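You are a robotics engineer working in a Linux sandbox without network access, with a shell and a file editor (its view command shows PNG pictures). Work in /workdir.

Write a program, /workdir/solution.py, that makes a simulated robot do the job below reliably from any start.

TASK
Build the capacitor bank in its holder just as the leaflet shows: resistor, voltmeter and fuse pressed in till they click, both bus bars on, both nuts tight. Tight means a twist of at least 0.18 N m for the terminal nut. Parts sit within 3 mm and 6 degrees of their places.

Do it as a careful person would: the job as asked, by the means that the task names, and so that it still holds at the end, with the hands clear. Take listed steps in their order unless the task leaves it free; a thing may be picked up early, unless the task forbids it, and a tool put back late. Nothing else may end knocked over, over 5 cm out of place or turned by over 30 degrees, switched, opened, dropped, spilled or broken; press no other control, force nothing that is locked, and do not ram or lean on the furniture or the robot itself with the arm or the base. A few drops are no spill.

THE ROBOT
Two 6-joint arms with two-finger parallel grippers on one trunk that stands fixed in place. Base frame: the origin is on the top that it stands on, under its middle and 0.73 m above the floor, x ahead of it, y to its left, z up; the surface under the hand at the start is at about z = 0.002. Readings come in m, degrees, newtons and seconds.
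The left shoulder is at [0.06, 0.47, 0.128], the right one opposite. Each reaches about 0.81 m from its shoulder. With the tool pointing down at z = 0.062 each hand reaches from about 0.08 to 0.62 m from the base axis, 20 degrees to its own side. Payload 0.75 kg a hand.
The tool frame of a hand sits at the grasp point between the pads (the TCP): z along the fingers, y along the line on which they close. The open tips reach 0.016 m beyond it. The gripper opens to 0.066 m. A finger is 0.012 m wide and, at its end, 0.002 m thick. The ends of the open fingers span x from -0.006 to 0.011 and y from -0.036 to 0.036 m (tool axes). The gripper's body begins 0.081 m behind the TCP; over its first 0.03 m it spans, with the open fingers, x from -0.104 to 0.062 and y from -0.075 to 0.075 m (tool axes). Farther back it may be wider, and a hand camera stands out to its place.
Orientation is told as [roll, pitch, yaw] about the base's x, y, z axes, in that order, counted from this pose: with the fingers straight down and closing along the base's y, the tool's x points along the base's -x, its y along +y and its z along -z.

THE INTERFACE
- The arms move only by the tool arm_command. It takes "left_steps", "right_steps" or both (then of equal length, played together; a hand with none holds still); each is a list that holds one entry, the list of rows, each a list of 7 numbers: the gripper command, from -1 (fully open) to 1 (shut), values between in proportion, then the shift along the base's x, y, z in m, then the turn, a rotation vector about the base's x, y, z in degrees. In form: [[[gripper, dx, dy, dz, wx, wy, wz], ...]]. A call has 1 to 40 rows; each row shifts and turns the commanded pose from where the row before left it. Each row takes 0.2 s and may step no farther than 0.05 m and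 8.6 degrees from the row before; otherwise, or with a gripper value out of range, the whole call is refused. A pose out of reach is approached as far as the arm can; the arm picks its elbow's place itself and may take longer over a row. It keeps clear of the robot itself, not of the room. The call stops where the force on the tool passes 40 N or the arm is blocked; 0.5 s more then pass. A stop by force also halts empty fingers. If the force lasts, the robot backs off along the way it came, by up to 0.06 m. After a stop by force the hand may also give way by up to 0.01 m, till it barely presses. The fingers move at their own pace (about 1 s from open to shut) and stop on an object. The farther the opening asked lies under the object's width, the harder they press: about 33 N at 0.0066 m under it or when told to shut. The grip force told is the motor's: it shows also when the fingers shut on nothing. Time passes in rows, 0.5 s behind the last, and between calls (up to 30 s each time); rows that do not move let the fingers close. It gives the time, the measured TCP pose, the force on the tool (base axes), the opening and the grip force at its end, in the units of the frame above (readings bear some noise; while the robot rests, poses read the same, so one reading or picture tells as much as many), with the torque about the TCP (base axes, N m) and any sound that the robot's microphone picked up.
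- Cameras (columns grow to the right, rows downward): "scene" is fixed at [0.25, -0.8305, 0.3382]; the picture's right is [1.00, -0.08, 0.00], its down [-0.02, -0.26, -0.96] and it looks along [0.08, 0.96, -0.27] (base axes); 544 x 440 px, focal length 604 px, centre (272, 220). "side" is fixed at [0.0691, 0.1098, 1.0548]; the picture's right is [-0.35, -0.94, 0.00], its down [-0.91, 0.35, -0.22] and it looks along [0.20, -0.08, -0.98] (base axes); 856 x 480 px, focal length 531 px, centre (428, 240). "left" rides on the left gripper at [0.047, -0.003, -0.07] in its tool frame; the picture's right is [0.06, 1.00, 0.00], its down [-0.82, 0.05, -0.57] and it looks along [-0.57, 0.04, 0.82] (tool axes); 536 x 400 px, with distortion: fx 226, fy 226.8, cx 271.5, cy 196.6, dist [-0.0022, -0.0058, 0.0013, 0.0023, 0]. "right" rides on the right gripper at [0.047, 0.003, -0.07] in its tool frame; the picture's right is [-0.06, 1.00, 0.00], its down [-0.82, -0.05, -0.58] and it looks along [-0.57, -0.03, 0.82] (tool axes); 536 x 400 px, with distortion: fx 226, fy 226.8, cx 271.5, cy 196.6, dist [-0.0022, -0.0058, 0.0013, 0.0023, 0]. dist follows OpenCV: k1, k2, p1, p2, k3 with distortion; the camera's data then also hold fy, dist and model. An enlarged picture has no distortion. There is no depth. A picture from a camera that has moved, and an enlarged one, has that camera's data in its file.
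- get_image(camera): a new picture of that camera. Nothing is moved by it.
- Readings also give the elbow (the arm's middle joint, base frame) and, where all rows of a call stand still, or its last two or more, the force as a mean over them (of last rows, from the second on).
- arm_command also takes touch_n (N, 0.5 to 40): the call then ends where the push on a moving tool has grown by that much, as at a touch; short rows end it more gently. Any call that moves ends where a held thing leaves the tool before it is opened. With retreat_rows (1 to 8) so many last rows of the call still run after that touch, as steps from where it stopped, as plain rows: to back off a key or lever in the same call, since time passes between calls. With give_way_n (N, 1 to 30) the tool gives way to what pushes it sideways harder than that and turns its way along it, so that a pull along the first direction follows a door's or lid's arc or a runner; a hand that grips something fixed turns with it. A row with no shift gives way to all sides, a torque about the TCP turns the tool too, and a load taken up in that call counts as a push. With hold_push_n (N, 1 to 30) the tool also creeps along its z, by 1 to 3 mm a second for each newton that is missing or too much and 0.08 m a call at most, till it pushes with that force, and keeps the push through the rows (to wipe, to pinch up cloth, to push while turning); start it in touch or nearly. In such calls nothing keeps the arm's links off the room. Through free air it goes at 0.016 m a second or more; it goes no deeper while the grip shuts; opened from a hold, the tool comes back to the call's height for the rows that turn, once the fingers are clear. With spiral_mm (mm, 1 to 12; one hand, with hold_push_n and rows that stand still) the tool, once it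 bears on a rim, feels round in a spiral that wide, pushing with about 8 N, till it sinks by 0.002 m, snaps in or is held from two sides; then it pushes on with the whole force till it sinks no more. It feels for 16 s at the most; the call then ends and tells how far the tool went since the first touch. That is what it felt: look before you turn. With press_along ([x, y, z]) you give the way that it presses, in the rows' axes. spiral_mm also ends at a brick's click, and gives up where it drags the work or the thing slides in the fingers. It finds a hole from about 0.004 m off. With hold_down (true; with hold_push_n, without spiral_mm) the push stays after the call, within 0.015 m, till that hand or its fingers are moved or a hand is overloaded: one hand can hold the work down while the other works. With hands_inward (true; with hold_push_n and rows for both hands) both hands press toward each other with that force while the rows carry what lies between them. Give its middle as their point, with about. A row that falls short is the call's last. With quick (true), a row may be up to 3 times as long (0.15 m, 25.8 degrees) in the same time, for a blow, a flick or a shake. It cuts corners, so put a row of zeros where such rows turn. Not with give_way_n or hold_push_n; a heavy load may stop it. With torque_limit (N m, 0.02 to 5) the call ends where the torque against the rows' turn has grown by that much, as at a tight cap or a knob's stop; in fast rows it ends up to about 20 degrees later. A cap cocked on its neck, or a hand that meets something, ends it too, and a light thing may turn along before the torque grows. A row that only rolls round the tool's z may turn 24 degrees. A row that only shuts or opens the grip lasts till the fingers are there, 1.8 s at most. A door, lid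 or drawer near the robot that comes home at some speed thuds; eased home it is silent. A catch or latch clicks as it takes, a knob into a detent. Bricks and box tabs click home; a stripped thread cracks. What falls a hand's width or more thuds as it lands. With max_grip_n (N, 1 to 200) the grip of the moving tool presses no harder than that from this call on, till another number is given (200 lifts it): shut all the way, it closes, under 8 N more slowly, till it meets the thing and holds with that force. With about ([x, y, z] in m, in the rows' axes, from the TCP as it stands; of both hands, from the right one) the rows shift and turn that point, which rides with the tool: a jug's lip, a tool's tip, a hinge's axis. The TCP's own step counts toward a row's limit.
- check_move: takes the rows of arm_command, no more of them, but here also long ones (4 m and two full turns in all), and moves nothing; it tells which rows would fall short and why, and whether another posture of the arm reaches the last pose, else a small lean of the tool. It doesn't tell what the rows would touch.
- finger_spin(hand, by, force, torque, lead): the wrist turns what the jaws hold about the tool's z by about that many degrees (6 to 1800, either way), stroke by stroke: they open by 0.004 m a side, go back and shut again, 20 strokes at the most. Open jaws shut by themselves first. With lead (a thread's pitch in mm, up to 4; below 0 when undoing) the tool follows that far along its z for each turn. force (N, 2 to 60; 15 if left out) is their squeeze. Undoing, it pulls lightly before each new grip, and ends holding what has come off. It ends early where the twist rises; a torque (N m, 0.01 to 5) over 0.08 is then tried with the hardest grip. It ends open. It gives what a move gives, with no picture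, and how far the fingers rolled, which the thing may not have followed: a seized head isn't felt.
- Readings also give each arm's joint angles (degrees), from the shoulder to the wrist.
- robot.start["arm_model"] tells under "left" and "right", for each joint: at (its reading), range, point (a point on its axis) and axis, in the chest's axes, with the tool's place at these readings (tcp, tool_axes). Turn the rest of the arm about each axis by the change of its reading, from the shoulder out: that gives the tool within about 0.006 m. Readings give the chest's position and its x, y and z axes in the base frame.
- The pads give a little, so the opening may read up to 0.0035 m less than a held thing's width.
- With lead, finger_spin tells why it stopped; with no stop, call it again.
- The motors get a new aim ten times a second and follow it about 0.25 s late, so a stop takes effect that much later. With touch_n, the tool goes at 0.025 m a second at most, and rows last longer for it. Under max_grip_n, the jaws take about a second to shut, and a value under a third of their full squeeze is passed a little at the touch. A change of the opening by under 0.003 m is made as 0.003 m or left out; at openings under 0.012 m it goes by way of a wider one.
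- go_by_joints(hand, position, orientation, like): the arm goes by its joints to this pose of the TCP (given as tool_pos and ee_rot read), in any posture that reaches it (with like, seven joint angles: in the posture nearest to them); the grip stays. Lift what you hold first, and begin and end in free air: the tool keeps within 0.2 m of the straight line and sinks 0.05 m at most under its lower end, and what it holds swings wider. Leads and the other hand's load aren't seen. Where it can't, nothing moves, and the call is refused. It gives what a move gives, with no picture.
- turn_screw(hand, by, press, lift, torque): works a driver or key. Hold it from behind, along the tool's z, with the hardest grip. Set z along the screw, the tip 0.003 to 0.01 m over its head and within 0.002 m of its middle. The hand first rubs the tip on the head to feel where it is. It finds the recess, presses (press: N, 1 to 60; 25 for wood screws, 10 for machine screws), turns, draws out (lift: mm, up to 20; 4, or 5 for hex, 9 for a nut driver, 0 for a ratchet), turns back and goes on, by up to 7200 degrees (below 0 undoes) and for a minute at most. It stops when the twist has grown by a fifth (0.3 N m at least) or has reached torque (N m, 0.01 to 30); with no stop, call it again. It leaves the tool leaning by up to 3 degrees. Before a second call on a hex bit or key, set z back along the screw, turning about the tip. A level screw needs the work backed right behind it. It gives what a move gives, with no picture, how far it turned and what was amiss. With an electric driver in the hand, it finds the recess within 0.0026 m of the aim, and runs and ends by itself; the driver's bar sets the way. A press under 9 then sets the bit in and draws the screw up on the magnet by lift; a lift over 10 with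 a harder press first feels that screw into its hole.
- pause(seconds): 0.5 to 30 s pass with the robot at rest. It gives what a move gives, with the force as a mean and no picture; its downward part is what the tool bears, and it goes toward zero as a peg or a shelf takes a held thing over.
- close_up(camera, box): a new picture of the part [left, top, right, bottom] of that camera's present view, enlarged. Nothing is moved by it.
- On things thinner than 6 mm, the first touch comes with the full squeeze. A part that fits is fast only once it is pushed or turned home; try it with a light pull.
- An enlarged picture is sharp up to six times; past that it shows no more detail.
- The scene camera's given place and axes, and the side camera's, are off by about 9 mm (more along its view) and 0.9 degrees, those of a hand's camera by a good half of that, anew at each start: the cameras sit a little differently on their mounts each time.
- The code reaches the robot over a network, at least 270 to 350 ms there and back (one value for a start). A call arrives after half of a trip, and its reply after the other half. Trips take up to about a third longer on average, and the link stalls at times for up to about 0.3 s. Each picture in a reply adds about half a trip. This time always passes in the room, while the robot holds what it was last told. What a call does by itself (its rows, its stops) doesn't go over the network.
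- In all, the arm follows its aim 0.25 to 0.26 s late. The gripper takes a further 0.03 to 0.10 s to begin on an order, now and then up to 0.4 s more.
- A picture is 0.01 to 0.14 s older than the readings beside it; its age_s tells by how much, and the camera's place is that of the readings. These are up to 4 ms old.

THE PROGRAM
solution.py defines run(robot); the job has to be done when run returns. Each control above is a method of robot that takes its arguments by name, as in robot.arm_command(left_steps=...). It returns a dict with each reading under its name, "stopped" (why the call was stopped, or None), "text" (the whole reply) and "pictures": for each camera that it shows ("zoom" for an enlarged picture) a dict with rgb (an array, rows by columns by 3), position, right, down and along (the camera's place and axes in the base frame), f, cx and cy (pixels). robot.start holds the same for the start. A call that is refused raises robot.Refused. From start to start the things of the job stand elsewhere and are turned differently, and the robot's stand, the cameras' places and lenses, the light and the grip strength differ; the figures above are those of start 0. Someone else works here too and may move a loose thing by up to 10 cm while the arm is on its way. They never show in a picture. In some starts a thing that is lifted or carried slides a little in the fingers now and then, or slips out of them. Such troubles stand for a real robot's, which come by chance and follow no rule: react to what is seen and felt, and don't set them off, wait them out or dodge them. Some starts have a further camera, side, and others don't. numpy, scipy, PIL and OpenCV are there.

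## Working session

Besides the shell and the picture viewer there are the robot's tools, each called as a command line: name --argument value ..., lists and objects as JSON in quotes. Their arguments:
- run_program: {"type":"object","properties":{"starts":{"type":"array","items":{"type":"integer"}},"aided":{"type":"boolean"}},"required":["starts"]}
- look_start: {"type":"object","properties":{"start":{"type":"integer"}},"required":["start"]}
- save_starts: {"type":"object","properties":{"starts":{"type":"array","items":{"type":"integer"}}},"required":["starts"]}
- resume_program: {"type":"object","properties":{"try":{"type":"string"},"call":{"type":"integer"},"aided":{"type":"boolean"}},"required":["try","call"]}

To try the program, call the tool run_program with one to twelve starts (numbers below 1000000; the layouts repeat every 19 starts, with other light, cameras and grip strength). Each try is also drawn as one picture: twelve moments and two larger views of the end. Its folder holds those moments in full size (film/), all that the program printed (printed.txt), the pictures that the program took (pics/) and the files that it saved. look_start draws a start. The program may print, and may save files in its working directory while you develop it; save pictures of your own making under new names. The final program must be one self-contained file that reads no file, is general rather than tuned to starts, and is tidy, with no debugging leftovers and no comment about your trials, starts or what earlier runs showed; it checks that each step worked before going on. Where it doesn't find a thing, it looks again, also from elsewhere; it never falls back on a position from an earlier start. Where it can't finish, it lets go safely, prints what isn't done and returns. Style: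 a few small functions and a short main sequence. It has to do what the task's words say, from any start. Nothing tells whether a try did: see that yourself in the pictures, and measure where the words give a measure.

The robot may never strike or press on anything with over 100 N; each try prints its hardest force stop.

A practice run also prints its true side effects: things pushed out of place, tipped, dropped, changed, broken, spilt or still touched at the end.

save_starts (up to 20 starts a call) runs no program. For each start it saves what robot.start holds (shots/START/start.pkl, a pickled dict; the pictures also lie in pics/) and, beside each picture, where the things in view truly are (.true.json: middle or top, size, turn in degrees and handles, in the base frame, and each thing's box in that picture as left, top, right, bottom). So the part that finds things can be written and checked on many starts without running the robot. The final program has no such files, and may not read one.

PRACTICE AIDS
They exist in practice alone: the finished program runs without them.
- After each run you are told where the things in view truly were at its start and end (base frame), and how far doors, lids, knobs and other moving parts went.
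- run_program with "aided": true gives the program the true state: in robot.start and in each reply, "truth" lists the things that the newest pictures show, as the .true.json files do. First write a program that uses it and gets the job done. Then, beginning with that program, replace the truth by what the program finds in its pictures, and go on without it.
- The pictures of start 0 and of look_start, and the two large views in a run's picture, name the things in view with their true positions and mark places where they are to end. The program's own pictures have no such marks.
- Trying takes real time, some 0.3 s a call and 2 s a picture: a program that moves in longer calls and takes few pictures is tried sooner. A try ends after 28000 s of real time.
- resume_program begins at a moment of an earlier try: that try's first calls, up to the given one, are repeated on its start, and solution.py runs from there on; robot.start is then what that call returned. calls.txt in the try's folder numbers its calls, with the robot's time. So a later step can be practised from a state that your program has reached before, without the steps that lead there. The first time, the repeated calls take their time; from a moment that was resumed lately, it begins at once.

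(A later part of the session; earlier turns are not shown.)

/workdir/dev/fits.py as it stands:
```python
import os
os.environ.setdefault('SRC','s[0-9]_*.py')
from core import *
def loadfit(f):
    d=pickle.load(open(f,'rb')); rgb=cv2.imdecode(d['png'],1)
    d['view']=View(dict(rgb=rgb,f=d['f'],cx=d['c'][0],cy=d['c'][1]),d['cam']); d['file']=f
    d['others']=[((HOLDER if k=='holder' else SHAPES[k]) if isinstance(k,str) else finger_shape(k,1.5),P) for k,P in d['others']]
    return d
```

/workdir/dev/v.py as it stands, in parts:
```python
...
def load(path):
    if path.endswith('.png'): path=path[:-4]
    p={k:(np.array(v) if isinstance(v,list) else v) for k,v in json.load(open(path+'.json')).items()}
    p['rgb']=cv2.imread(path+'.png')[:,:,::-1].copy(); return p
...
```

run_program --starts '[200,201,202,203,204,205,206,207,208,209]' --aided false

```text
start 200: the program ran to its end; ended at 1484 s after 735 calls; force stops 0; side effects: none; picture: runs/029_start200/film.png
truly, at the start (base frame, m): can capacitor middle [0.33, 0.267, 0.037], turned -60.0 degrees; can capacitor middle [0.117, 0.33, 0.035], turned 8.0 degrees; can capacitor middle [0.249, 0.198, 0.037], turned -117.0 degrees; can capacitor middle [0.132, 0.242, 0.035], turned 14.0 degrees; red bus bar middle [0.261, -0.026, 0.016], turned -87.0 degrees; black bus bar middle [0.161, -0.057, 0.014], turned 75.0 degrees; terminal nut middle [0.459, 0.125, 0.011], turned 131.0 degrees; terminal nut middle [0.358, -0.147, 0.011], turned 82.0 degrees; voltmeter middle [0.458, -0.093, 0.014], turned 130.0 degrees; bleed resistor middle [0.481, -0.221, 0.01], turned 34.0 degrees; fuse cartridge middle [0.267, -0.26, 0.011], turned -91.0 degrees; leaflet middle [0.622, 0.091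, 0.133], turned -92.0 degrees; brass spacer middle [0.265, -0.32, 0.015], turned -90.0 degrees; thrust collar middle [0.335, -0.32, 0.007], turned -90.0 degrees; thumb nut middle [0.405, -0.32, 0.011], turned -90.0 degrees; green stator coil middle [0.265, -0.385, 0.013], turned 110.0 degrees
truly, at the end (base frame, m): can capacitor middle [0.369, 0.141, 0.045], turned -90.0 degrees; can capacitor middle [0.369, -0.021, 0.045], turned -88.0 degrees; can capacitor middle [0.369, 0.087, 0.045], turned -90.0 degrees; can capacitor middle [0.369, 0.033, 0.045], turned -90.0 degrees; red bus bar middle [0.382, 0.033, 0.087], turned -90.0 degrees; black bus bar middle [0.362, 0.086, 0.087], turned 90.0 degrees; terminal nut middle [0.362, 0.195, 0.085], turned 140.0 degrees; terminal nut middle [0.382, -0.075, 0.085], turned 133.0 degrees; voltmeter middle [0.314, 0.06, 0.022], turned -90.0 degrees; bleed resistor middle [0.314, 0.145, 0.021], turned -90.0 degrees; fuse cartridge middle [0.314, -0.025, 0.026], turned -41.0 degrees; white stator coil middle [0.335, -0.455, 0.013], turned 160.0 degrees; yellow stator coil middle [0.265, -0.455, 0.013], turned -90.0 degrees; white stator coil middle [0.405, -0.455, 0.013], turned 10.0 degrees; green stator coil middle [0.335, -0.385, 0.013], turned -40.0 degrees; green stator coil middle [0.265, -0.385, 0.013], turned 110.0 degrees
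trying again: the red bar has moved
trying again: the fingers missed the red bar
The capacitor bank is built.

start 201: the program ran to its end; ended at 1447 s after 742 calls; force stops 0; side effects: none; picture: runs/029_start201/film.png
truly, at the start (base frame, m): can capacitor middle [0.333, 0.255, 0.037], turned -84.0 degrees; can capacitor middle [0.443, 0.181, 0.037], turned 138.0 degrees; can capacitor middle [0.092, 0.095, 0.035], turned 114.0 degrees; can capacitor middle [0.367, 0.169, 0.037], turned -119.0 degrees; red bus bar middle [0.155, -0.083, 0.015], turned -113.0 degrees; black bus bar middle [0.256, 0.064, 0.016], turned 91.0 degrees; terminal nut middle [0.179, -0.271, 0.009], turned -5.0 degrees; terminal nut middle [0.448, -0.035, 0.011], turned 15.0 degrees; voltmeter middle [0.371, -0.252, 0.014], turned -126.0 degrees; bleed resistor middle [0.489, -0.29, 0.01], turned -91.0 degrees; fuse cartridge middle [0.247, -0.16, 0.011], turned 67.0 degrees; thumb nut middle [0.405, -0.42, 0.011], turned -90.0 degrees; yellow stator coil middle [0.405, -0.485, 0.013], turned 60.0 degrees; thrust collar middle [0.335, -0.42, 0.007], turned -90.0 degrees; green stator coil middle [0.335, -0.485, 0.013], turned -40.0 degrees; brass spacer middle [0.265, -0.42, 0.015], turned -90.0 degrees
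truly, at the end (base frame, m): can capacitor middle [0.369, -0.067, 0.045], turned -90.0 degrees; can capacitor middle [0.369, -0.013, 0.045], turned -89.0 degrees; can capacitor middle [0.369, -0.121, 0.045], turned -90.0 degrees; can capacitor middle [0.369, 0.041, 0.045], turned -90.0 degrees; red bus bar middle [0.382, -0.067, 0.087], turned -90.0 degrees; black bus bar middle [0.362, -0.014, 0.087], turned 90.0 degrees; terminal nut middle [0.362, 0.095, 0.085], turned 36.0 degrees; terminal nut middle [0.382, -0.175, 0.085], turned -112.0 degrees; voltmeter middle [0.314, -0.04, 0.022], turned -90.0 degrees; bleed resistor middle [0.314, 0.045, 0.022], turned -89.0 degrees; fuse cartridge middle [0.314, -0.125, 0.026], turned 37.0 degrees; clamp nut middle [0.306, 0.58, 0.074], turned -90.0 degrees; clamp bridge middle [0.26, 0.58, 0.072], turned -90.0 degrees; clamp nut middle [0.214, 0.58, 0.074], turned -90.0 degrees; green stator coil middle [0.335, -0.485, 0.013], turned -40.0 degrees; green stator coil middle [0.265, -0.485, 0.013], turned 110.0 degrees
The capacitor bank is built.

start 202: the program ran to its end; ended at 1962 s after 929 calls; force stops 0; side effects: none; picture: runs/029_start202/film.png
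truly, at the start (base frame, m): can capacitor middle [0.381, 0.359, 0.037], turned -160.0 degrees; can capacitor middle [0.454, 0.385, 0.037], turned 87.0 degrees; can capacitor middle [0.279, 0.402, 0.037], turned 5.0 degrees; can capacitor middle [0.261, 0.17, 0.037], turned 17.0 degrees; red bus bar middle [0.222, -0.146, 0.016], turned 99.0 degrees; black bus bar middle [0.118, 0.127, 0.014], turned 62.0 degrees; terminal nut middle [0.266, 0.076, 0.011], turned 8.0 degrees; terminal nut middle [0.461, -0.128, 0.011], turned -46.0 degrees; voltmeter middle [0.456, 0.068, 0.014], turned 99.0 degrees; bleed resistor middle [0.387, -0.233, 0.01], turned 29.0 degrees; fuse cartridge middle [0.34, -0.15, 0.011], turned 146.0 degrees; leaflet middle [0.623, 0.062, 0.133], turned -91.0 degrees; thumb nut middle [0.405, -0.32, 0.011], turned -90.0 degrees; thrust collar middle [0.335, -0.32, 0.007], turned -90.0 degrees; brass spacer middle [0.265, -0.32, 0.015], turned -90.0 degrees; green stator coil middle [0.335, -0.385, 0.013], turned -40.0 degrees
truly, at the end (base frame, m): can capacitor middle [0.369, 0.033, 0.045], turned -90.0 degrees; can capacitor middle [0.369, 0.087, 0.045], turned -90.0 degrees; can capacitor middle [0.369, -0.021, 0.045], turned -91.0 degrees; can capacitor middle [0.369, 0.141, 0.045], turned -89.0 degrees; red bus bar middle [0.383, 0.033, 0.087], turned -90.0 degrees; black bus bar middle [0.362, 0.086, 0.087], turned 90.0 degrees; terminal nut middle [0.362, 0.195, 0.085], turned -87.0 degrees; terminal nut middle [0.382, -0.075, 0.085], turned -114.0 degrees; voltmeter middle [0.314, 0.06, 0.022], turned -90.0 degrees; bleed resistor middle [0.314, 0.145, 0.022], turned -90.0 degrees; fuse cartridge middle [0.314, -0.024, 0.026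], turned -105.0 degrees; white stator coil middle [0.335, -0.455, 0.013], turned 160.0 degrees; yellow stator coil middle [0.265, -0.455, 0.013], turned -90.0 degrees; white stator coil middle [0.405, -0.455, 0.013], turned 10.0 degrees; green stator coil middle [0.335, -0.385, 0.013], turned -40.0 degrees; green stator coil middle [0.265, -0.385, 0.013], turned 110.0 degrees
trying again: the voltmeter is not where it was
trying again: the left hand was stopped on its way
The capacitor bank is built.

start 203: the program ran to its end; ended at 1621 s after 797 calls; force stops 0; side effects: none; picture: runs/029_start203/film.png
truly, at the start (base frame, m): can capacitor middle [0.329, 0.283, 0.037], turned 116.0 degrees; can capacitor middle [0.288, 0.357, 0.037], turned -16.0 degrees; can capacitor middle [0.413, 0.35, 0.037], turned 173.0 degrees; can capacitor middle [0.416, 0.274, 0.037], turned 91.0 degrees; red bus bar middle [0.257, -0.067, 0.016], turned -83.0 degrees; black bus bar middle [0.165, 0.226, 0.014], turned 98.0 degrees; terminal nut middle [0.142, 0.061, 0.009], turned -85.0 degrees; terminal nut middle [0.458, -0.197, 0.011], turned -97.0 degrees; voltmeter middle [0.098, -0.133, 0.012], turned -80.0 degrees; bleed resistor middle [0.196, 0.021, 0.009], turned 75.0 degrees; fuse cartridge middle [0.485, -0.09, 0.011], turned 141.0 degrees; leaflet middle [0.624, 0.038, 0.133], turned -91.0 degrees; brass spacer middle [0.265, -0.32, 0.015], turned -90.0 degrees; thrust collar middle [0.335, -0.32, 0.007], turned -90.0 degrees; thumb nut middle [0.405, -0.32, 0.011], turned -90.0 degrees; green stator coil middle [0.265, -0.385, 0.013], turned 110.0 degrees
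truly, at the end (base frame, m): can capacitor middle [0.369, 0.033, 0.045], turned -90.0 degrees; can capacitor middle [0.369, -0.021, 0.045], turned -90.0 degrees; can capacitor middle [0.369, 0.087, 0.045], turned -90.0 degrees; can capacitor middle [0.369, 0.141, 0.045], turned -90.0 degrees; red bus bar middle [0.383, 0.034, 0.087], turned -90.0 degrees; black bus bar middle [0.362, 0.087, 0.087], turned 90.0 degrees; terminal nut middle [0.362, 0.195, 0.085], turned 107.0 degrees; terminal nut middle [0.382, -0.075, 0.085], turned -165.0 degrees; voltmeter middle [0.314, 0.06, 0.022], turned -90.0 degrees; bleed resistor middle [0.314, 0.145, 0.022], turned -90.0 degrees; fuse cartridge middle [0.314, -0.025, 0.026], turned 45.0 degrees; white stator coil middle [0.335, -0.455, 0.013], turned 160.0 degrees; yellow stator coil middle [0.265, -0.455, 0.013], turned -90.0 degrees; white stator coil middle [0.405, -0.455, 0.013], turned 10.0 degrees; green stator coil middle [0.335, -0.385, 0.013], turned -40.0 degrees; green stator coil middle [0.265, -0.385, 0.013], turned 110.0 degrees
trying again: the fuse is not where it was
trying again: the black bar has moved
trying again: the fingers missed the black bar
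The capacitor bank is built.

start 204: the program ran to its end; ended at 1568 s after 763 calls; force stops 0; side effects: none; picture: runs/029_start204/film.png
truly, at the start (base frame, m): can capacitor middle [0.165, 0.368, 0.035], turned 22.0 degrees; can capacitor middle [0.181, 0.153, 0.035], turned -69.0 degrees; can capacitor middle [0.446, 0.265, 0.037], turned -70.0 degrees; can capacitor middle [0.333, 0.372, 0.037], turned -99.0 degrees; red bus bar middle [0.224, -0.069, 0.016], turned -100.0 degrees; black bus bar middle [0.255, 0.216, 0.016], turned 80.0 degrees; terminal nut middle [0.432, -0.174, 0.011], turned -61.0 degrees; terminal nut middle [0.464, -0.048, 0.011], turned 144.0 degrees; voltmeter middle [0.488, -0.177, 0.014], turned -86.0 degrees; bleed resistor middle [0.47, 0.106, 0.01], turned 58.0 degrees; fuse cartridge middle [0.087, -0.051, 0.009], turned 163.0 degrees; thrust collar middle [0.335, -0.32, 0.007], turned -90.0 degrees; thumb nut middle [0.405, -0.32, 0.011], turned -90.0 degrees; brass spacer middle [0.265, -0.32, 0.015], turned -90.0 degrees; leaflet middle [0.628, 0.076, 0.133], turned -92.0 degrees; green stator coil middle [0.335, -0.385, 0.013], turned -40.0 degrees
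truly, at the end (base frame, m): can capacitor middle [0.369, -0.021, 0.045], turned -90.0 degrees; can capacitor middle [0.369, 0.033, 0.045], turned -89.0 degrees; can capacitor middle [0.369, 0.087, 0.045], turned -90.0 degrees; can capacitor middle [0.369, 0.141, 0.045], turned -90.0 degrees; red bus bar middle [0.383, 0.034, 0.087], turned -90.0 degrees; black bus bar middle [0.362, 0.087, 0.087], turned 90.0 degrees; terminal nut middle [0.382, -0.075, 0.085], turned 51.0 degrees; terminal nut middle [0.362, 0.195, 0.085], turned -165.0 degrees; voltmeter middle [0.314, 0.06, 0.022], turned -90.0 degrees; bleed resistor middle [0.314, 0.145, 0.021], turned -90.0 degrees; fuse cartridge middle [0.314, -0.025, 0.026], turned -40.0 degrees; white stator coil middle [0.335, -0.455, 0.013], turned 160.0 degrees; yellow stator coil middle [0.265, -0.455, 0.013], turned -90.0 degrees; green stator coil middle [0.335, -0.385, 0.013], turned -40.0 degrees; white stator coil middle [0.405, -0.455, 0.013], turned 10.0 degrees; green stator coil middle [0.265, -0.385, 0.013], turned 110.0 degrees
trying again: the black bar is not where it was
The capacitor bank is built.

start 205: the program ran to its end; ended at 1887 s after 980 calls; force stops 2, the hardest at 48 N; side effects: none; picture: runs/029_start205/film.png
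truly, at the start (base frame, m): can capacitor middle [0.473, -0.173, 0.037], turned -63.0 degrees; can capacitor middle [0.239, 0.136, 0.037], turned 46.0 degrees; can capacitor middle [0.466, 0.152, 0.037], turned 61.0 degrees; can capacitor middle [0.557, 0.294, 0.035], turned 8.0 degrees; red bus bar middle [0.151, -0.236, 0.015], turned -152.0 degrees; black bus bar middle [0.235, 0.341, 0.016], turned 169.0 degrees; terminal nut middle [0.202, -0.355, 0.01], turned -43.0 degrees; terminal nut middle [0.376, -0.275, 0.011], turned -15.0 degrees; voltmeter middle [0.469, 0.06, 0.014], turned -60.0 degrees; bleed resistor middle [0.384, -0.229, 0.01], turned -3.0 degrees; fuse cartridge middle [0.265, 0.053, 0.011], turned -102.0 degrees; brass spacer middle [0.265, -0.42, 0.015], turned -90.0 degrees; thrust collar middle [0.335, -0.42, 0.007], turned -90.0 degrees; thumb nut middle [0.405, -0.42, 0.011], turned -90.0 degrees; leaflet middle [0.627, -0.025, 0.133], turned -90.0 degrees; green stator coil middle [0.265, -0.485, 0.013], turned 110.0 degrees
truly, at the end (base frame, m): can capacitor middle [0.369, -0.121, 0.045], turned -89.0 degrees; can capacitor middle [0.369, -0.013, 0.045], turned -88.0 degrees; can capacitor middle [0.369, 0.041, 0.045], turned -91.0 degrees; can capacitor middle [0.369, -0.067, 0.045], turned -89.0 degrees; red bus bar middle [0.382, -0.066, 0.087], turned -90.0 degrees; black bus bar middle [0.362, -0.013, 0.087], turned 90.0 degrees; terminal nut middle [0.362, 0.095, 0.085], turned 147.0 degrees; terminal nut middle [0.382, -0.175, 0.085], turned -9.0 degrees; voltmeter middle [0.314, -0.04, 0.022], turned -90.0 degrees; bleed resistor middle [0.314, 0.045, 0.021], turned -90.0 degrees; fuse cartridge middle [0.313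, -0.125, 0.026], turned 93.0 degrees; clamp nut middle [0.306, 0.58, 0.074], turned -90.0 degrees; clamp bridge middle [0.26, 0.58, 0.072], turned -90.0 degrees; clamp nut middle [0.214, 0.58, 0.074], turned -90.0 degrees; green stator coil middle [0.335, -0.485, 0.013], turned -40.0 degrees; green stator coil middle [0.265, -0.485, 0.013], turned 110.0 degrees
trying again: the resistor does not go into its place
The capacitor bank is built.

start 206: the program ran to its end; ended at 1639 s after 831 calls; force stops 0; side effects: none; picture: runs/029_start206/film.png
truly, at the start (base frame, m): can capacitor middle [0.08, 0.129, 0.035], turned 15.0 degrees; can capacitor middle [0.416, 0.304, 0.037], turned 115.0 degrees; can capacitor middle [0.222, 0.372, 0.037], turned 95.0 degrees; can capacitor middle [0.456, 0.424, 0.035], turned -91.0 degrees; red bus bar middle [0.098, -0.1, 0.014], turned 104.0 degrees; black bus bar middle [0.251, 0.212, 0.016], turned 66.0 degrees; terminal nut middle [0.302, -0.164, 0.011], turned -32.0 degrees; terminal nut middle [0.412, -0.229, 0.011], turned 65.0 degrees; voltmeter middle [0.442, 0.01, 0.014], turned 29.0 degrees; bleed resistor middle [0.163, 0.057, 0.008], turned -152.0 degrees; fuse cartridge middle [0.558, -0.251, 0.009], turned 164.0 degrees; brass spacer middle [0.265, -0.32, 0.015], turned -90.0 degrees; thrust collar middle [0.335, -0.32, 0.007], turned -90.0 degrees; thumb nut middle [0.405, -0.32, 0.011], turned -90.0 degrees; green stator coil middle [0.335, -0.385, 0.013], turned -40.0 degrees; green stator coil middle [0.265, -0.385, 0.013], turned 110.0 degrees
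truly, at the end (base frame, m): can capacitor middle [0.369, 0.033, 0.045], turned -91.0 degrees; can capacitor middle [0.369, 0.087, 0.045], turned -90.0 degrees; can capacitor middle [0.369, -0.021, 0.045], turned -87.0 degrees; can capacitor middle [0.369, 0.141, 0.045], turned -90.0 degrees; red bus bar middle [0.383, 0.034, 0.087], turned -90.0 degrees; black bus bar middle [0.363, 0.087, 0.087], turned 90.0 degrees; terminal nut middle [0.362, 0.195, 0.085], turned 92.0 degrees; terminal nut middle [0.382, -0.075, 0.085], turned 178.0 degrees; voltmeter middle [0.314, 0.06, 0.022], turned -90.0 degrees; bleed resistor middle [0.314, 0.145, 0.021], turned -90.0 degrees; fuse cartridge middle [0.314, -0.025, 0.026], turned -76.0 degrees; white stator coil middle [0.335, -0.455, 0.013], turned 160.0 degrees; yellow stator coil middle [0.265, -0.455, 0.013], turned -90.0 degrees; green stator coil middle [0.335, -0.385, 0.013], turned -40.0 degrees; white stator coil middle [0.405, -0.455, 0.013], turned 10.0 degrees; green stator coil middle [0.265, -0.385, 0.013], turned 110.0 degrees
trying again: the voltmeter is not where it was
trying again: the left hand was stopped on its way
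The capacitor bank is built.

start 207: the program ran to its end; ended at 2013 s after 954 calls; force stops 0; side effects: none; picture: runs/029_start207/film.png
truly, at the start (base frame, m): can capacitor middle [0.317, 0.44, 0.037], turned 30.0 degrees; can capacitor middle [0.461, 0.229, 0.037], turned 137.0 degrees; can capacitor middle [0.343, 0.325, 0.037], turned -104.0 degrees; can capacitor middle [0.434, 0.324, 0.037], turned -128.0 degrees; red bus bar middle [0.27, -0.095, 0.016], turned -78.0 degrees; black bus bar middle [0.208, 0.188, 0.016], turned 118.0 degrees; terminal nut middle [0.183, -0.122, 0.009], turned 87.0 degrees; terminal nut middle [0.467, -0.104, 0.011], turned 0.0 degrees; voltmeter middle [0.388, -0.253, 0.014], turned 12.0 degrees; bleed resistor middle [0.47, 0.083, 0.01], turned -152.0 degrees; fuse cartridge middle [0.449, -0.058, 0.011], turned 146.0 degrees; brass spacer middle [0.265, -0.32, 0.015], turned -90.0 degrees; thrust collar middle [0.335, -0.32, 0.007], turned -90.0 degrees; thumb nut middle [0.405, -0.32, 0.011], turned -90.0 degrees; leaflet middle [0.619, 0.022, 0.133], turned -90.0 degrees; green stator coil middle [0.265, -0.385, 0.013], turned 110.0 degrees
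truly, at the end (base frame, m): can capacitor middle [0.369, -0.021, 0.045], turned -90.0 degrees; can capacitor middle [0.369, 0.087, 0.045], turned -88.0 degrees; can capacitor middle [0.369, 0.033, 0.045], turned -90.0 degrees; can capacitor middle [0.369, 0.142, 0.045], turned -90.0 degrees; red bus bar middle [0.383, 0.034, 0.087], turned -90.0 degrees; black bus bar middle [0.362, 0.087, 0.087], turned 90.0 degrees; terminal nut middle [0.362, 0.195, 0.085], turned -149.0 degrees; terminal nut middle [0.382, -0.075, 0.085], turned -86.0 degrees; voltmeter middle [0.314, 0.06, 0.022], turned -90.0 degrees; bleed resistor middle [0.314, 0.145, 0.022], turned -90.0 degrees; fuse cartridge middle [0.314, -0.025, 0.026], turned 4.0 degrees; white stator coil middle [0.335, -0.455, 0.013], turned 160.0 degrees; yellow stator coil middle [0.265, -0.455, 0.013], turned -90.0 degrees; green stator coil middle [0.335, -0.385, 0.013], turned -40.0 degrees; white stator coil middle [0.405, -0.455, 0.013], turned 10.0 degrees; green stator coil middle [0.265, -0.385, 0.013], turned 110.0 degrees
trying again: something is in the hand's way
trying again: the fingers missed the nut
The capacitor bank is built.

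start 208: the program ran to its end; ended at 1526 s after 777 calls; force stops 0; side effects: none; picture: runs/029_start208/film.png
truly, at the start (base frame, m): can capacitor middle [0.357, 0.256, 0.037], turned -173.0 degrees; can capacitor middle [0.466, 0.193, 0.037], turned 4.0 degrees; can capacitor middle [0.104, 0.078, 0.035], turned 168.0 degrees; can capacitor middle [0.17, 0.288, 0.036], turned -164.0 degrees; red bus bar middle [0.177, -0.069, 0.014], turned -96.0 degrees; black bus bar middle [0.257, 0.009, 0.016], turned 90.0 degrees; terminal nut middle [0.459, -0.125, 0.011], turned -35.0 degrees; terminal nut middle [0.462, -0.188, 0.011], turned 148.0 degrees; voltmeter middle [0.237, -0.207, 0.014], turned 105.0 degrees; bleed resistor middle [0.443, -0.277, 0.01], turned 57.0 degrees; fuse cartridge middle [0.387, -0.354, 0.011], turned 69.0 degrees; leaflet middle [0.611, -0.041, 0.133], turned -90.0 degrees; brass spacer middle [0.265, -0.42, 0.015], turned -90.0 degrees; thrust collar middle [0.335, -0.42, 0.007], turned -90.0 degrees; thumb nut middle [0.405, -0.42, 0.011], turned -90.0 degrees; green stator coil middle [0.265, -0.485, 0.013], turned 110.0 degrees
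truly, at the end (base frame, m): can capacitor middle [0.369, -0.013, 0.045], turned -92.0 degrees; can capacitor middle [0.369, 0.041, 0.045], turned -91.0 degrees; can capacitor middle [0.369, -0.121, 0.045], turned -90.0 degrees; can capacitor middle [0.369, -0.067, 0.045], turned -90.0 degrees; red bus bar middle [0.382, -0.067, 0.087], turned -90.0 degrees; black bus bar middle [0.362, -0.012, 0.087], turned 90.0 degrees; terminal nut middle [0.362, 0.095, 0.085], turned 109.0 degrees; terminal nut middle [0.382, -0.175, 0.085], turned -115.0 degrees; voltmeter middle [0.314, -0.04, 0.022], turned -90.0 degrees; bleed resistor middle [0.314, 0.045, 0.021], turned -90.0 degrees; fuse cartridge middle [0.314, -0.125, 0.026], turned -71.0 degrees; clamp nut middle [0.306, 0.58, 0.074], turned -90.0 degrees; clamp bridge middle [0.26, 0.58, 0.072], turned -90.0 degrees; clamp nut middle [0.214, 0.58, 0.074], turned -90.0 degrees; green stator coil middle [0.335, -0.485, 0.013], turned -40.0 degrees; burnt coil middle [0.26, 0.58, 0.035], turned -90.0 degrees
trying again: the left hand was stopped on its way
The capacitor bank is built.

start 209: the program ran to its end; ended at 1725 s after 872 calls; force stops 0; side effects: none; picture: runs/029_start209/film.png
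truly, at the start (base frame, m): can capacitor middle [0.422, 0.191, 0.037], turned -121.0 degrees; can capacitor middle [0.342, 0.359, 0.037], turned 107.0 degrees; can capacitor middle [0.256, 0.254, 0.037], turned 20.0 degrees; can capacitor middle [0.335, 0.184, 0.037], turned -83.0 degrees; red bus bar middle [0.227, -0.156, 0.016], turned -87.0 degrees; black bus bar middle [0.168, 0.006, 0.014], turned -82.0 degrees; terminal nut middle [0.452, -0.238, 0.011], turned 72.0 degrees; terminal nut middle [0.31, -0.291, 0.011], turned 160.0 degrees; voltmeter middle [0.475, -0.177, 0.014], turned 139.0 degrees; bleed resistor middle [0.477, -0.033, 0.01], turned 145.0 degrees; fuse cartridge middle [0.453, -0.293, 0.011], turned -143.0 degrees; thrust collar middle [0.335, -0.42, 0.007], turned -90.0 degrees; thumb nut middle [0.405, -0.42, 0.011], turned -90.0 degrees; brass spacer middle [0.265, -0.42, 0.015], turned -90.0 degrees; green stator coil middle [0.335, -0.485, 0.013], turned -40.0 degrees; yellow stator coil middle [0.405, -0.485, 0.013], turned 60.0 degrees
truly, at the end (base frame, m): can capacitor middle [0.369, 0.041, 0.045], turned -90.0 degrees; can capacitor middle [0.369, -0.013, 0.045], turned -89.0 degrees; can capacitor middle [0.369, -0.121, 0.045], turned -89.0 degrees; can capacitor middle [0.369, -0.067, 0.045], turned -90.0 degrees; red bus bar middle [0.383, -0.066, 0.087], turned -90.0 degrees; black bus bar middle [0.363, -0.013, 0.087], turned 90.0 degrees; terminal nut middle [0.382, -0.175, 0.085], turned 35.0 degrees; terminal nut middle [0.362, 0.095, 0.085], turned -146.0 degrees; voltmeter middle [0.314, -0.04, 0.022], turned -90.0 degrees; bleed resistor middle [0.314, 0.045, 0.021], turned -89.0 degrees; fuse cartridge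 middle [0.314, -0.125, 0.027], turned -14.0 degrees; clamp nut middle [0.306, 0.58, 0.074], turned -90.0 degrees; clamp bridge middle [0.26, 0.58, 0.072], turned -90.0 degrees; clamp nut middle [0.214, 0.58, 0.074], turned -90.0 degrees; green stator coil middle [0.335, -0.485, 0.013], turned -40.0 degrees; burnt coil middle [0.26, 0.58, 0.035], turned -90.0 degrees
trying again: the can is not seen in the hand
The capacitor bank is built.
```

```bash
cd /workdir; cp solution.py bak/solution_029.py; head -c 1500 runs/029_start202/calls.txt; echo; for s in 202 206 208 205; do echo == $s; grep -n -i "stop\|block" runs/029_start$s/calls.txt | cut -c1-400 | head; done; ls runs/029_start202 runs/029_start202/pics | head -30
```

```text
1 1.9 s arm_command
2 5.8 s arm_command
3 9.7 s arm_command
4 10.1 s close_up
5 12.3 s arm_command
6 12.7 s close_up
7 16.7 s arm_command
8 17.0 s close_up
9 20.1 s arm_command
10 20.4 s close_up
11 24.1 s arm_command
12 24.4 s close_up
13 28.4 s arm_command
14 28.7 s close_up
15 32.8 s arm_command
16 33.1 s close_up
17 37.0 s arm_command
18 37.3 s close_up
19 41.8 s arm_command
20 42.1 s close_up
21 46.1 s arm_command
22 46.5 s close_up
23 50.9 s arm_command
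24 55.1 s arm_command
25 55.5 s close_up
26 60.5 s arm_command
27 60.9 s close_up
28 64.5 s arm_command
29 64.9 s close_up
30 69.3 s arm_command
31 69.6 s close_up
32 74.4 s arm_command
33 74.8 s close_up
34 79.3 s arm_command
35 79.7 s close_up
36 84.2 s arm_command
37 84.6 s close_up
38 89.4 s arm_command
39 89.7 s close_up
40 94.2 s arm_command
41 94.5 s close_up
42 100.5 s arm_command
43 104.4 s arm_command
44 104.7 s close_up
45 107.6 s arm_command
46 107.9 s close_up
47 110.8 s arm_command
48 111.1 s close_up
49 114.3 s arm_command
50 118.4 s arm_command
51 118.7 s close_up
52 121.6 s arm_command
53 122.0 s close_up
54 124.8 s arm_command
55 125.2 s close_up
56 134.8 s arm_command
57 135.1 s close_up
58 145.0 s arm_command
59 145.3 s close_up
60 153.2 s arm_command
61 157.4 s arm_command
62 157.8 s close_up
63 161.8 s arm_command
64 162.1 s close_up
65 165.8 s arm_command
66 166.3 s close_up
67 169.2 s arm_command
68 169.5 s close_up
69 174.7 s arm_command
70 178.5 s arm_command
71 178.8 s close_up
72 185.2 s arm_c
== 202
== 206
== 208
== 205
runs/029_start202:
calls.txt
film
film.png
pics
printed.txt
solution.py

runs/029_start202/pics:
000_left.json
000_left.png
000_right.json
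000_right.png
000_scene.json
000_scene.png
000_side.json
000_side.png
005_zoom.json
005_zoom.png
008_zoom.json
008_zoom.png
010_zoom.json
010_zoom.png
013_zoom.json
013_zoom.png
015_zoom.json
015_zoom.png
018_zoom.json
018_zoom.png
020_zoom.json
```

View /workdir/runs/029_start205/film.png

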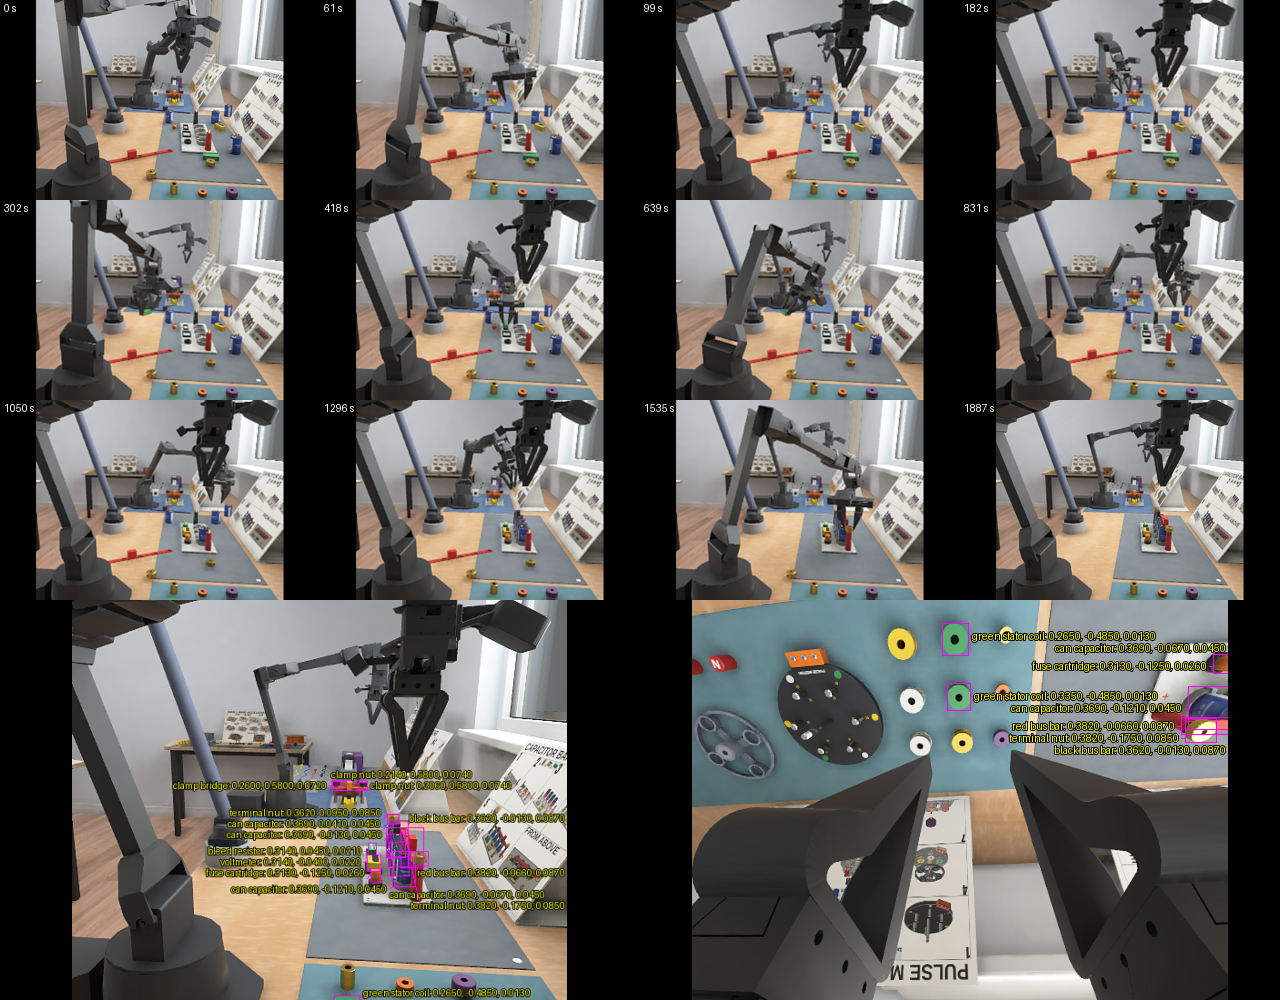

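```bash
cd /workdir; cat dev/sheet.py; cat runs/029_start200/pics/100_zoom.json 2>/dev/null | head -30; cat > dev/cams.py <<'EOF'
import sys,glob,json,numpy as np,os
d=sys.argv[1]; lo,hi=(int(sys.argv[2]),int(sys.argv[3])) if len(sys.argv)>2 else (0,9999)
for f in sorted(glob.glob(d+'/pics/*_zoom.json'),key=lambda f:int(os.path.basename(f).split('_')[0])):
    n=int(os.path.basename(f).split('_')[0])
    if lo<=n<=hi:
        j=json.load(open(f)); p=np.array(j['position']); a=np.array(j['along']); 
        H,W=400,536
        ray=a+np.array(j['right'])*(W/2-j['cx'])/j['f']+np.array(j['down'])*(H/2-j['cy'])/j['f']
        g=p+ray*(0.015-p[2])/ray[2]
        print(n,np.round(p,3),'f',round(j['f']),'looks at',np.round(g[:2],3))
EOF
python3 dev/cams.py runs/029_start200 440 640
```

```text
import sys,cv2,numpy as np,glob
def sheet(files,out,cols=3,w=520,label=True):
    ims=[]
    for f in files:
        i=cv2.imread(f) if isinstance(f,str) else f
        i=cv2.resize(i,(w,int(w*i.shape[0]/i.shape[1])),interpolation=cv2.INTER_AREA)
        if label and isinstance(f,str): cv2.putText(i,f.split('/')[-1][:-4],(4,14),0,0.5,(255,0,255),1)
        ims.append(i)
    rows=[]
    for k in range(0,len(ims),cols):
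        r=ims[k:k+cols]; h=max(i.shape[0] for i in r)
        r=[np.pad(i,((0,h-i.shape[0]),(0,0),(0,0))) for i in r]
        while len(r)<cols: r.append(r[0]*0)
        rows.append(np.hstack(r))
    cv2.imwrite(out,np.vstack(rows))
if __name__=='__main__':
    sheet(sys.argv[3:],'/workdir/pics/a.png',int(sys.argv[1]),int(sys.argv[2]))
441 [0.243 0.142 0.18 ] f 399 looks at [0.243 0.153]
443 [0.175 0.142 0.188] f 562 looks at [0.253 0.147]
445 [0.182 0.144 0.164] f 477 looks at [0.256 0.146]
453 [0.187 0.146 0.139] f 346 looks at [0.281 0.152]
455 [0.37  0.039 0.22 ] f 349 looks at [ 0.374 -0.125]
458 [0.372 0.037 0.144] f 349 looks at [ 0.372 -0.063]
459 [0.372 0.037 0.144] f 313 looks at [ 0.38 -0.04]
472 [0.318 0.068 0.228] f 467 looks at [ 0.387 -0.04 ]
475 [ 0.166 -0.02   0.208] f 342 looks at [ 0.153 -0.023]
477 [ 0.172 -0.027  0.156] f 287 looks at [ 0.152 -0.013]
484 [ 0.162 -0.04   0.128] f 214 looks at [ 0.172 -0.008]
486 [0.365 0.103 0.22 ] f 214 looks at [0.358 0.159]
489 [0.367 0.1   0.216] f 214 looks at [0.357 0.159]
490 [0.367 0.1   0.216] f 372 looks at [0.351 0.086]
507 [0.265 0.06  0.268] f 214 looks at [0.603 0.151]
509 [0.254 0.017 0.184] f 400 looks at [ 0.299 -0.058]
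512 [ 0.249 -0.108  0.183] f 334 looks at [ 0.266 -0.013]
514 [ 0.26  -0.102  0.139] f 298 looks at [ 0.251 -0.021]
522 [ 0.225 -0.024  0.338] f 214 looks at [0.503 0.075]
524 [ 0.257 -0.043  0.329] f 214 looks at [0.222 0.224]
526 [ 0.384 -0.04   0.181] f 214 looks at [0.027 0.21 ]
530 [0.244 0.084 0.182] f 384 looks at [0.302 0.011]
532 [0.258 0.078 0.142] f 336 looks at [0.31  0.016]
539 [0.253 0.072 0.114] f 277 looks at [0.281 0.012]
541 [0.381 0.066 0.2  ] f 278 looks at [ 0.434 -0.06 ]
544 [0.376 0.066 0.199] f 278 looks at [ 0.433 -0.059]
545 [0.376 0.066 0.199] f 231 looks at [ 0.392 -0.101]
561 [0.286 0.06  0.27 ] f 214 looks at [ 0.642 -0.04 ]
564 [ 0.326 -0.181  0.191] f 833 looks at [ 0.359 -0.137]
566 [ 0.328 -0.181  0.139] f 666 looks at [ 0.355 -0.138]
573 [ 0.327 -0.183  0.113] f 510 looks at [ 0.358 -0.13 ]
575 [ 0.41  -0.106  0.202] f 513 looks at [ 0.337 -0.03 ]
578 [ 0.409 -0.104  0.196] f 513 looks at [ 0.338 -0.035]
579 [ 0.409 -0.103  0.196] f 312 looks at [ 0.377 -0.053]
```

```bash
cd /workdir; d=runs/029_start200/pics; python3 dev/sheet.py 4 400 $d/{507,509,512,514,522,524,526,530}_zoom.png
```

```text
(no output)
```

View /workdir/pics/a.png

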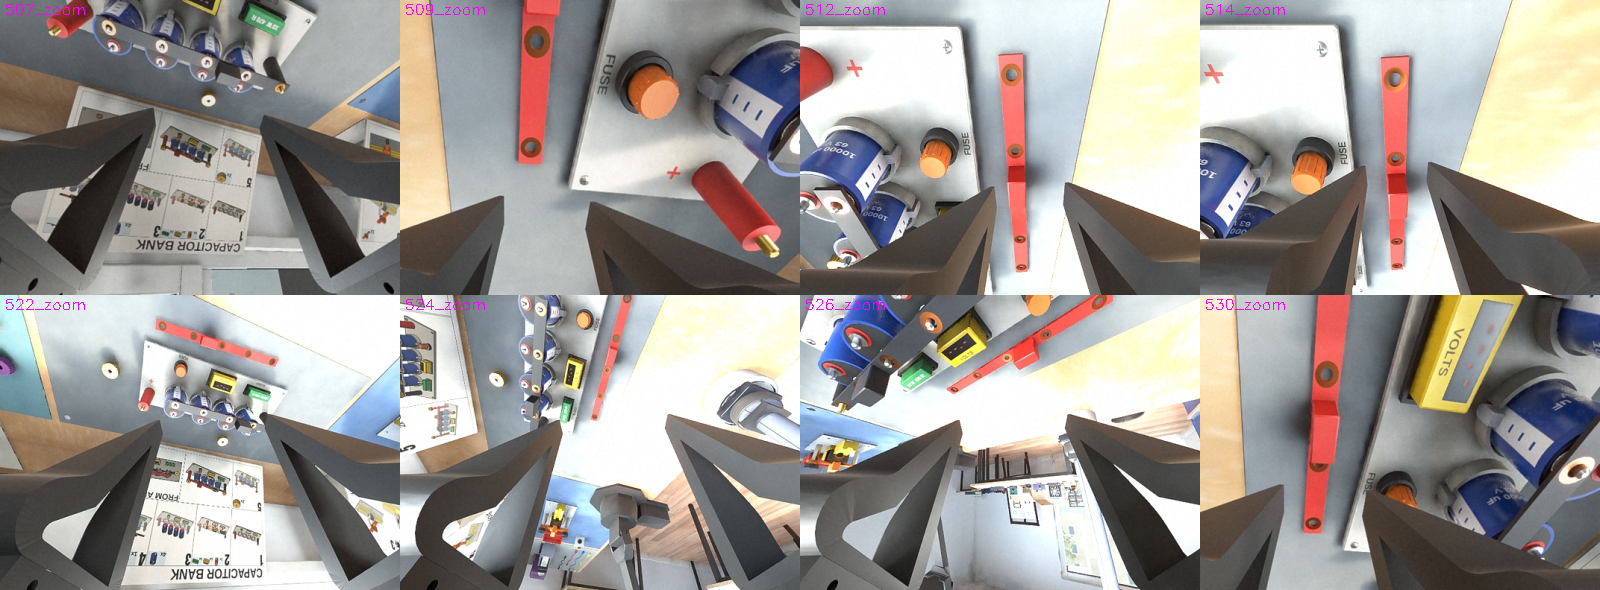

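```bash
cd /workdir; python3 dev/cams.py runs/029_start205 95 330 | awk '{$1=$1};1' | head -90
```

```text
96 [ 0.352 -0.324 0.192] f 521 looks at [ 0.386 -0.231]
99 [0.37 0.031 0.213] f 584 looks at [0.471 0.059]
101 [ 0.219 -0.04 0.21 ] f 675 looks at [0.267 0.049]
104 [ 0.277 -0.305 0.211] f 805 looks at [ 0.373 -0.28 ]
106 [ 0.287 -0.41 0.188] f 692 looks at [ 0.204 -0.356]
108 [ 0.356 -0.32 0.211] f 770 looks at [ 0.328 -0.413]
112 [0.394 0.29 0.331] f 214 looks at [0.645 0.302]
114 [0.306 0.058 0.334] f 214 looks at [0.594 0.037]
116 [0.152 0.071 0.331] f 214 looks at [0.412 0.069]
119 [0.18 0.356 0.332] f 214 looks at [0.438 0.366]
122 [ 0.17 -0.357 0.341] f 214 looks at [ 0.409 -0.381]
124 [ 0.155 -0.078 0.341] f 214 looks at [ 0.388 -0.105]
126 [ 0.309 -0.063 0.338] f 214 looks at [ 0.57 -0.066]
129 [ 0.394 -0.296 0.34 ] f 214 looks at [ 0.631 -0.32 ]
131 [ 0.433 -0.364 0.213] f 743 looks at [ 0.382 -0.275]
134 [ 0.377 -0.242 0.198] f 1113 looks at [ 0.38 -0.227]
136 [ 0.378 -0.247 0.144] f 825 looks at [ 0.38 -0.228]
144 [ 0.376 -0.261 0.12 ] f 576 looks at [ 0.378 -0.226]
147 [ 0.13 -0.078 0.205] f 584 looks at [ 0.18 -0.115]
161 [ 0.135 -0.092 0.141] f 796 looks at [ 0.154 -0.096]
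163 [ 0.214 -0.134 0.207] f 1116 looks at [ 0.155 -0.095]
165 [ 0.2 -0.124 0.138] f 874 looks at [ 0.155 -0.094]
172 [ 0.174 -0.111 0.124] f 642 looks at [ 0.145 -0.093]
174 [ 0.316 -0.072 0.143] f 642 looks at [-0.059 0.15 ]
189 [ 0.346 -0.092 0.064] f 874 looks at [ 0.234 -0.019]
193 [0.249 0.015 0.192] f 728 looks at [ 0.242 -0.025]
195 [0.255 0.014 0.14 ] f 574 looks at [ 0.239 -0.022]
201 [0.253 0.015 0.114] f 432 looks at [ 0.232 -0.025]
204 [0.31 0.082 0.199] f 434 looks at [ 0.319 -0.008]
207 [0.312 0.078 0.129] f 436 looks at [0.316 0.027]
208 [0.312 0.078 0.129] f 308 looks at [0.318 0.04 ]
228 [0.311 0.08 0.125] f 432 looks at [0.313 0.03 ]
229 [0.311 0.08 0.125] f 296 looks at [0.32 0.039]
249 [0.309 0.084 0.12 ] f 424 looks at [0.314 0.032]
250 [0.309 0.084 0.12 ] f 274 looks at [0.316 0.033]
269 [0.311 0.082 0.118] f 414 looks at [0.316 0.03 ]
270 [0.311 0.082 0.118] f 264 looks at [0.316 0.028]
289 [0.311 0.078 0.119] f 416 looks at [0.314 0.031]
290 [0.311 0.078 0.119] f 276 looks at [0.317 0.034]
311 [0.312 0.084 0.116] f 417 looks at [0.315 0.031]
312 [0.311 0.084 0.116] f 254 looks at [0.316 0.024]
```

```bash
cd /workdir; d=runs/029_start205/pics; python3 dev/cams.py runs/029_start205 313 400 | awk '{$1=$1};1'; python3 dev/sheet.py 4 400 $d/{193,195,201,204,207,208,228,229,249,269,289,311}_zoom.png
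```

```text
351 [ 0.207 -0.032 0.34 ] f 214 looks at [0.438 0.052]
353 [ 0.243 -0.049 0.334] f 214 looks at [0.176 0.193]
356 [ 0.323 -0.074 0.188] f 493 looks at [ 0.238 -0.019]
358 [ 0.322 -0.076 0.191] f 487 looks at [ 0.235 -0.02 ]
360 [ 0.365 -0.105 0.137] f 880 looks at [ 0.233 -0.02 ]
362 [ 0.345 -0.094 0.065] f 874 looks at [ 0.239 -0.023]
369 [ 0.316 -0.074 0.055] f 634 looks at [0.175 0.014]
372 [ 0.167 -0.086 0.211] f 638 looks at [ 0.122 -0.107]
384 [ 0.188 -0.073 0.139] f 867 looks at [ 0.148 -0.095]
386 [ 0.236 -0.047 0.211] f 538 looks at [ 0.148 -0.096]
388 [ 0.237 -0.046 0.21 ] f 535 looks at [ 0.15 -0.093]
391 [ 0.161 -0.106 0.205] f 840 looks at [ 0.151 -0.097]
393 [ 0.155 -0.1 0.146] f 619 looks at [ 0.152 -0.097]
400 [ 0.148 -0.089 0.123] f 462 looks at [ 0.15 -0.102]
```

View /workdir/pics/a.png

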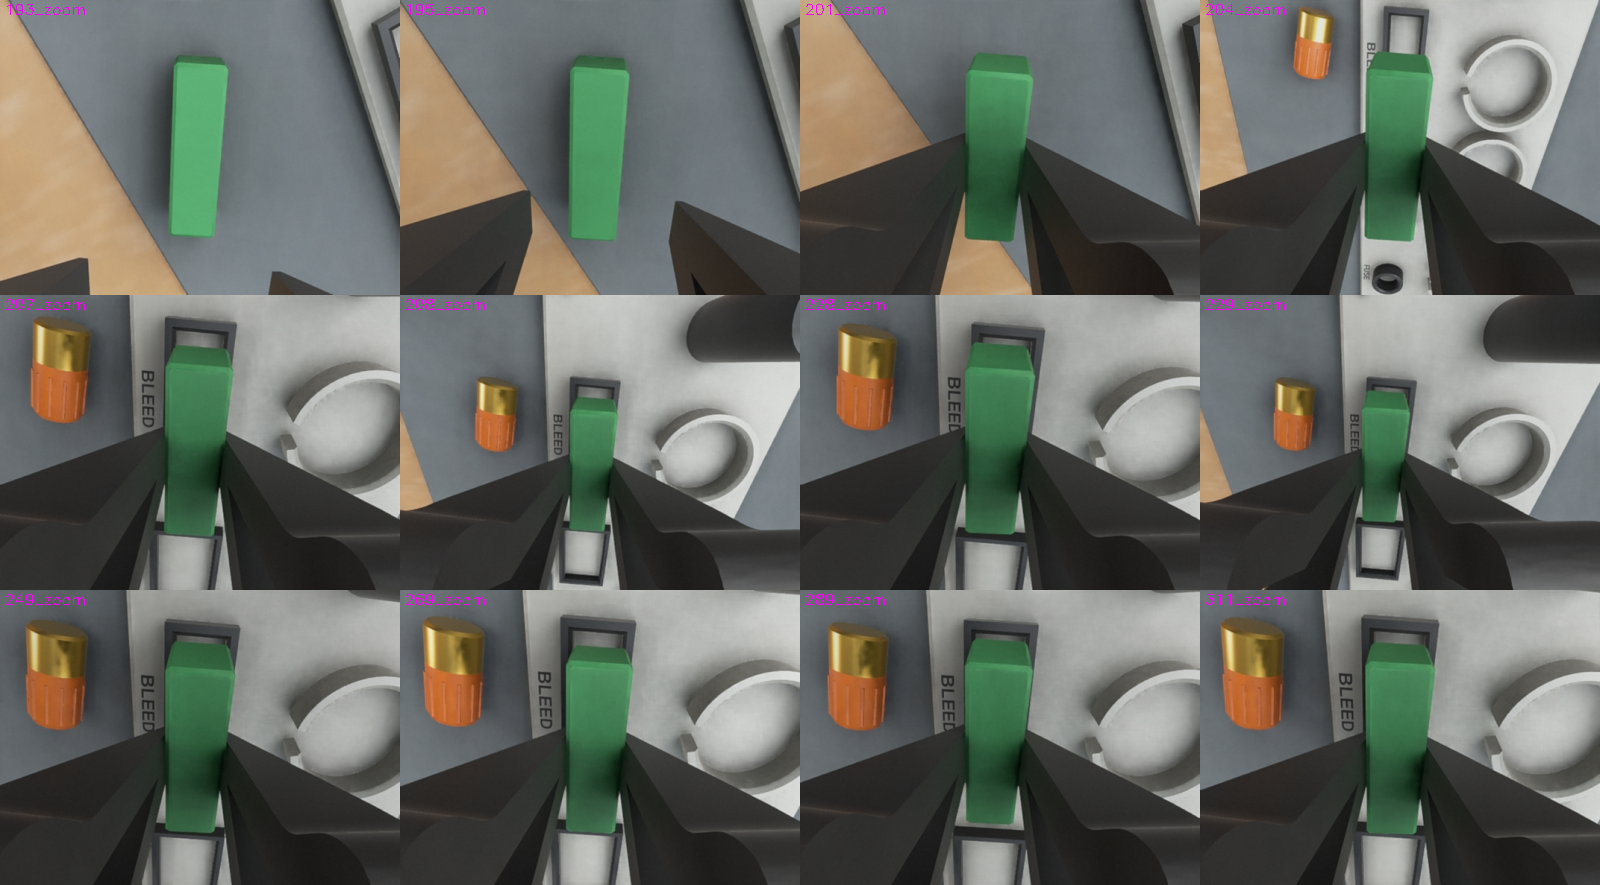

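```bash
cd /workdir; d=runs/029_start205/pics; python3 dev/sheet.py 3 530 $d/{096,134,136,161,163,165,356,358,360}_zoom.png; cat dev/raw.py | head -30; cat dev/c5.py
```

```text
# raw pictures of logged fits
from fits import *
ims=[]
for f in sys.argv[3:]:
    d=pickle.load(open('/workdir/runs/'+f+'.pkl','rb')); im=cv2.imdecode(d['png'],1).copy()
    cv2.putText(im,f.replace('/fits','')[4:],(4,14),0,0.5,(255,0,255),1); ims.append(im)
grid(ims,int(sys.argv[1]),w=int(sys.argv[2]))
# examine on logged pictures of fallen cans
os_=__import__('os'); os_.environ['SRC']='s*_*.py'
from fits import *
import core,time,re
ims=[]
for f in sys.argv[1:]:
    dname='/workdir/runs/'+f.split('/')[0]; b=loadckpt(sorted(glob.glob(dname+'/ckpt/*.pkl'))[0])
    d=loadfit('/workdir/runs/'+f.replace('/','/fits/')+'.pkl'); v=d['view']; kind=KINDS[d['name']]
    core.close_look=lambda *a:(v,d['others']); b.parts=[]; b.is_upset=True
    res=[]; _l=core.likeliest; _k=core.likest; lks=[]
    def lk(*x): r=_l(*x); res.append(r); return r
    def kk(*x): r=_k(*x); lks.append(r); return r
    core.likeliest=lk; core.likest=kk; t=time.time(); p=examine(b,kind,d['out']); core.likeliest=_l; core.likest=_k
    T,m,sh=res[-1]; other=max([mm for TT,mm in lks[-1] if TT[:3,2]@T[:3,2]<0],default=0)
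    print(f,'OK' if p else 'no',f'm {m:.2f} (flipped {other:.2f}) sh {sh:.2f}',T[:3,3]*1000,T[2,:3],f'{time.time()-t:.1f}s')
    im=draw(v,kind.shape,T,d['others'],k=1); cv2.circle(im,tuple(v.project(carry(T,(0,0,.07))).astype(int).tolist()),8,(255,0,0),2); ims.append(im)
grid(ims,4,w=400)
```

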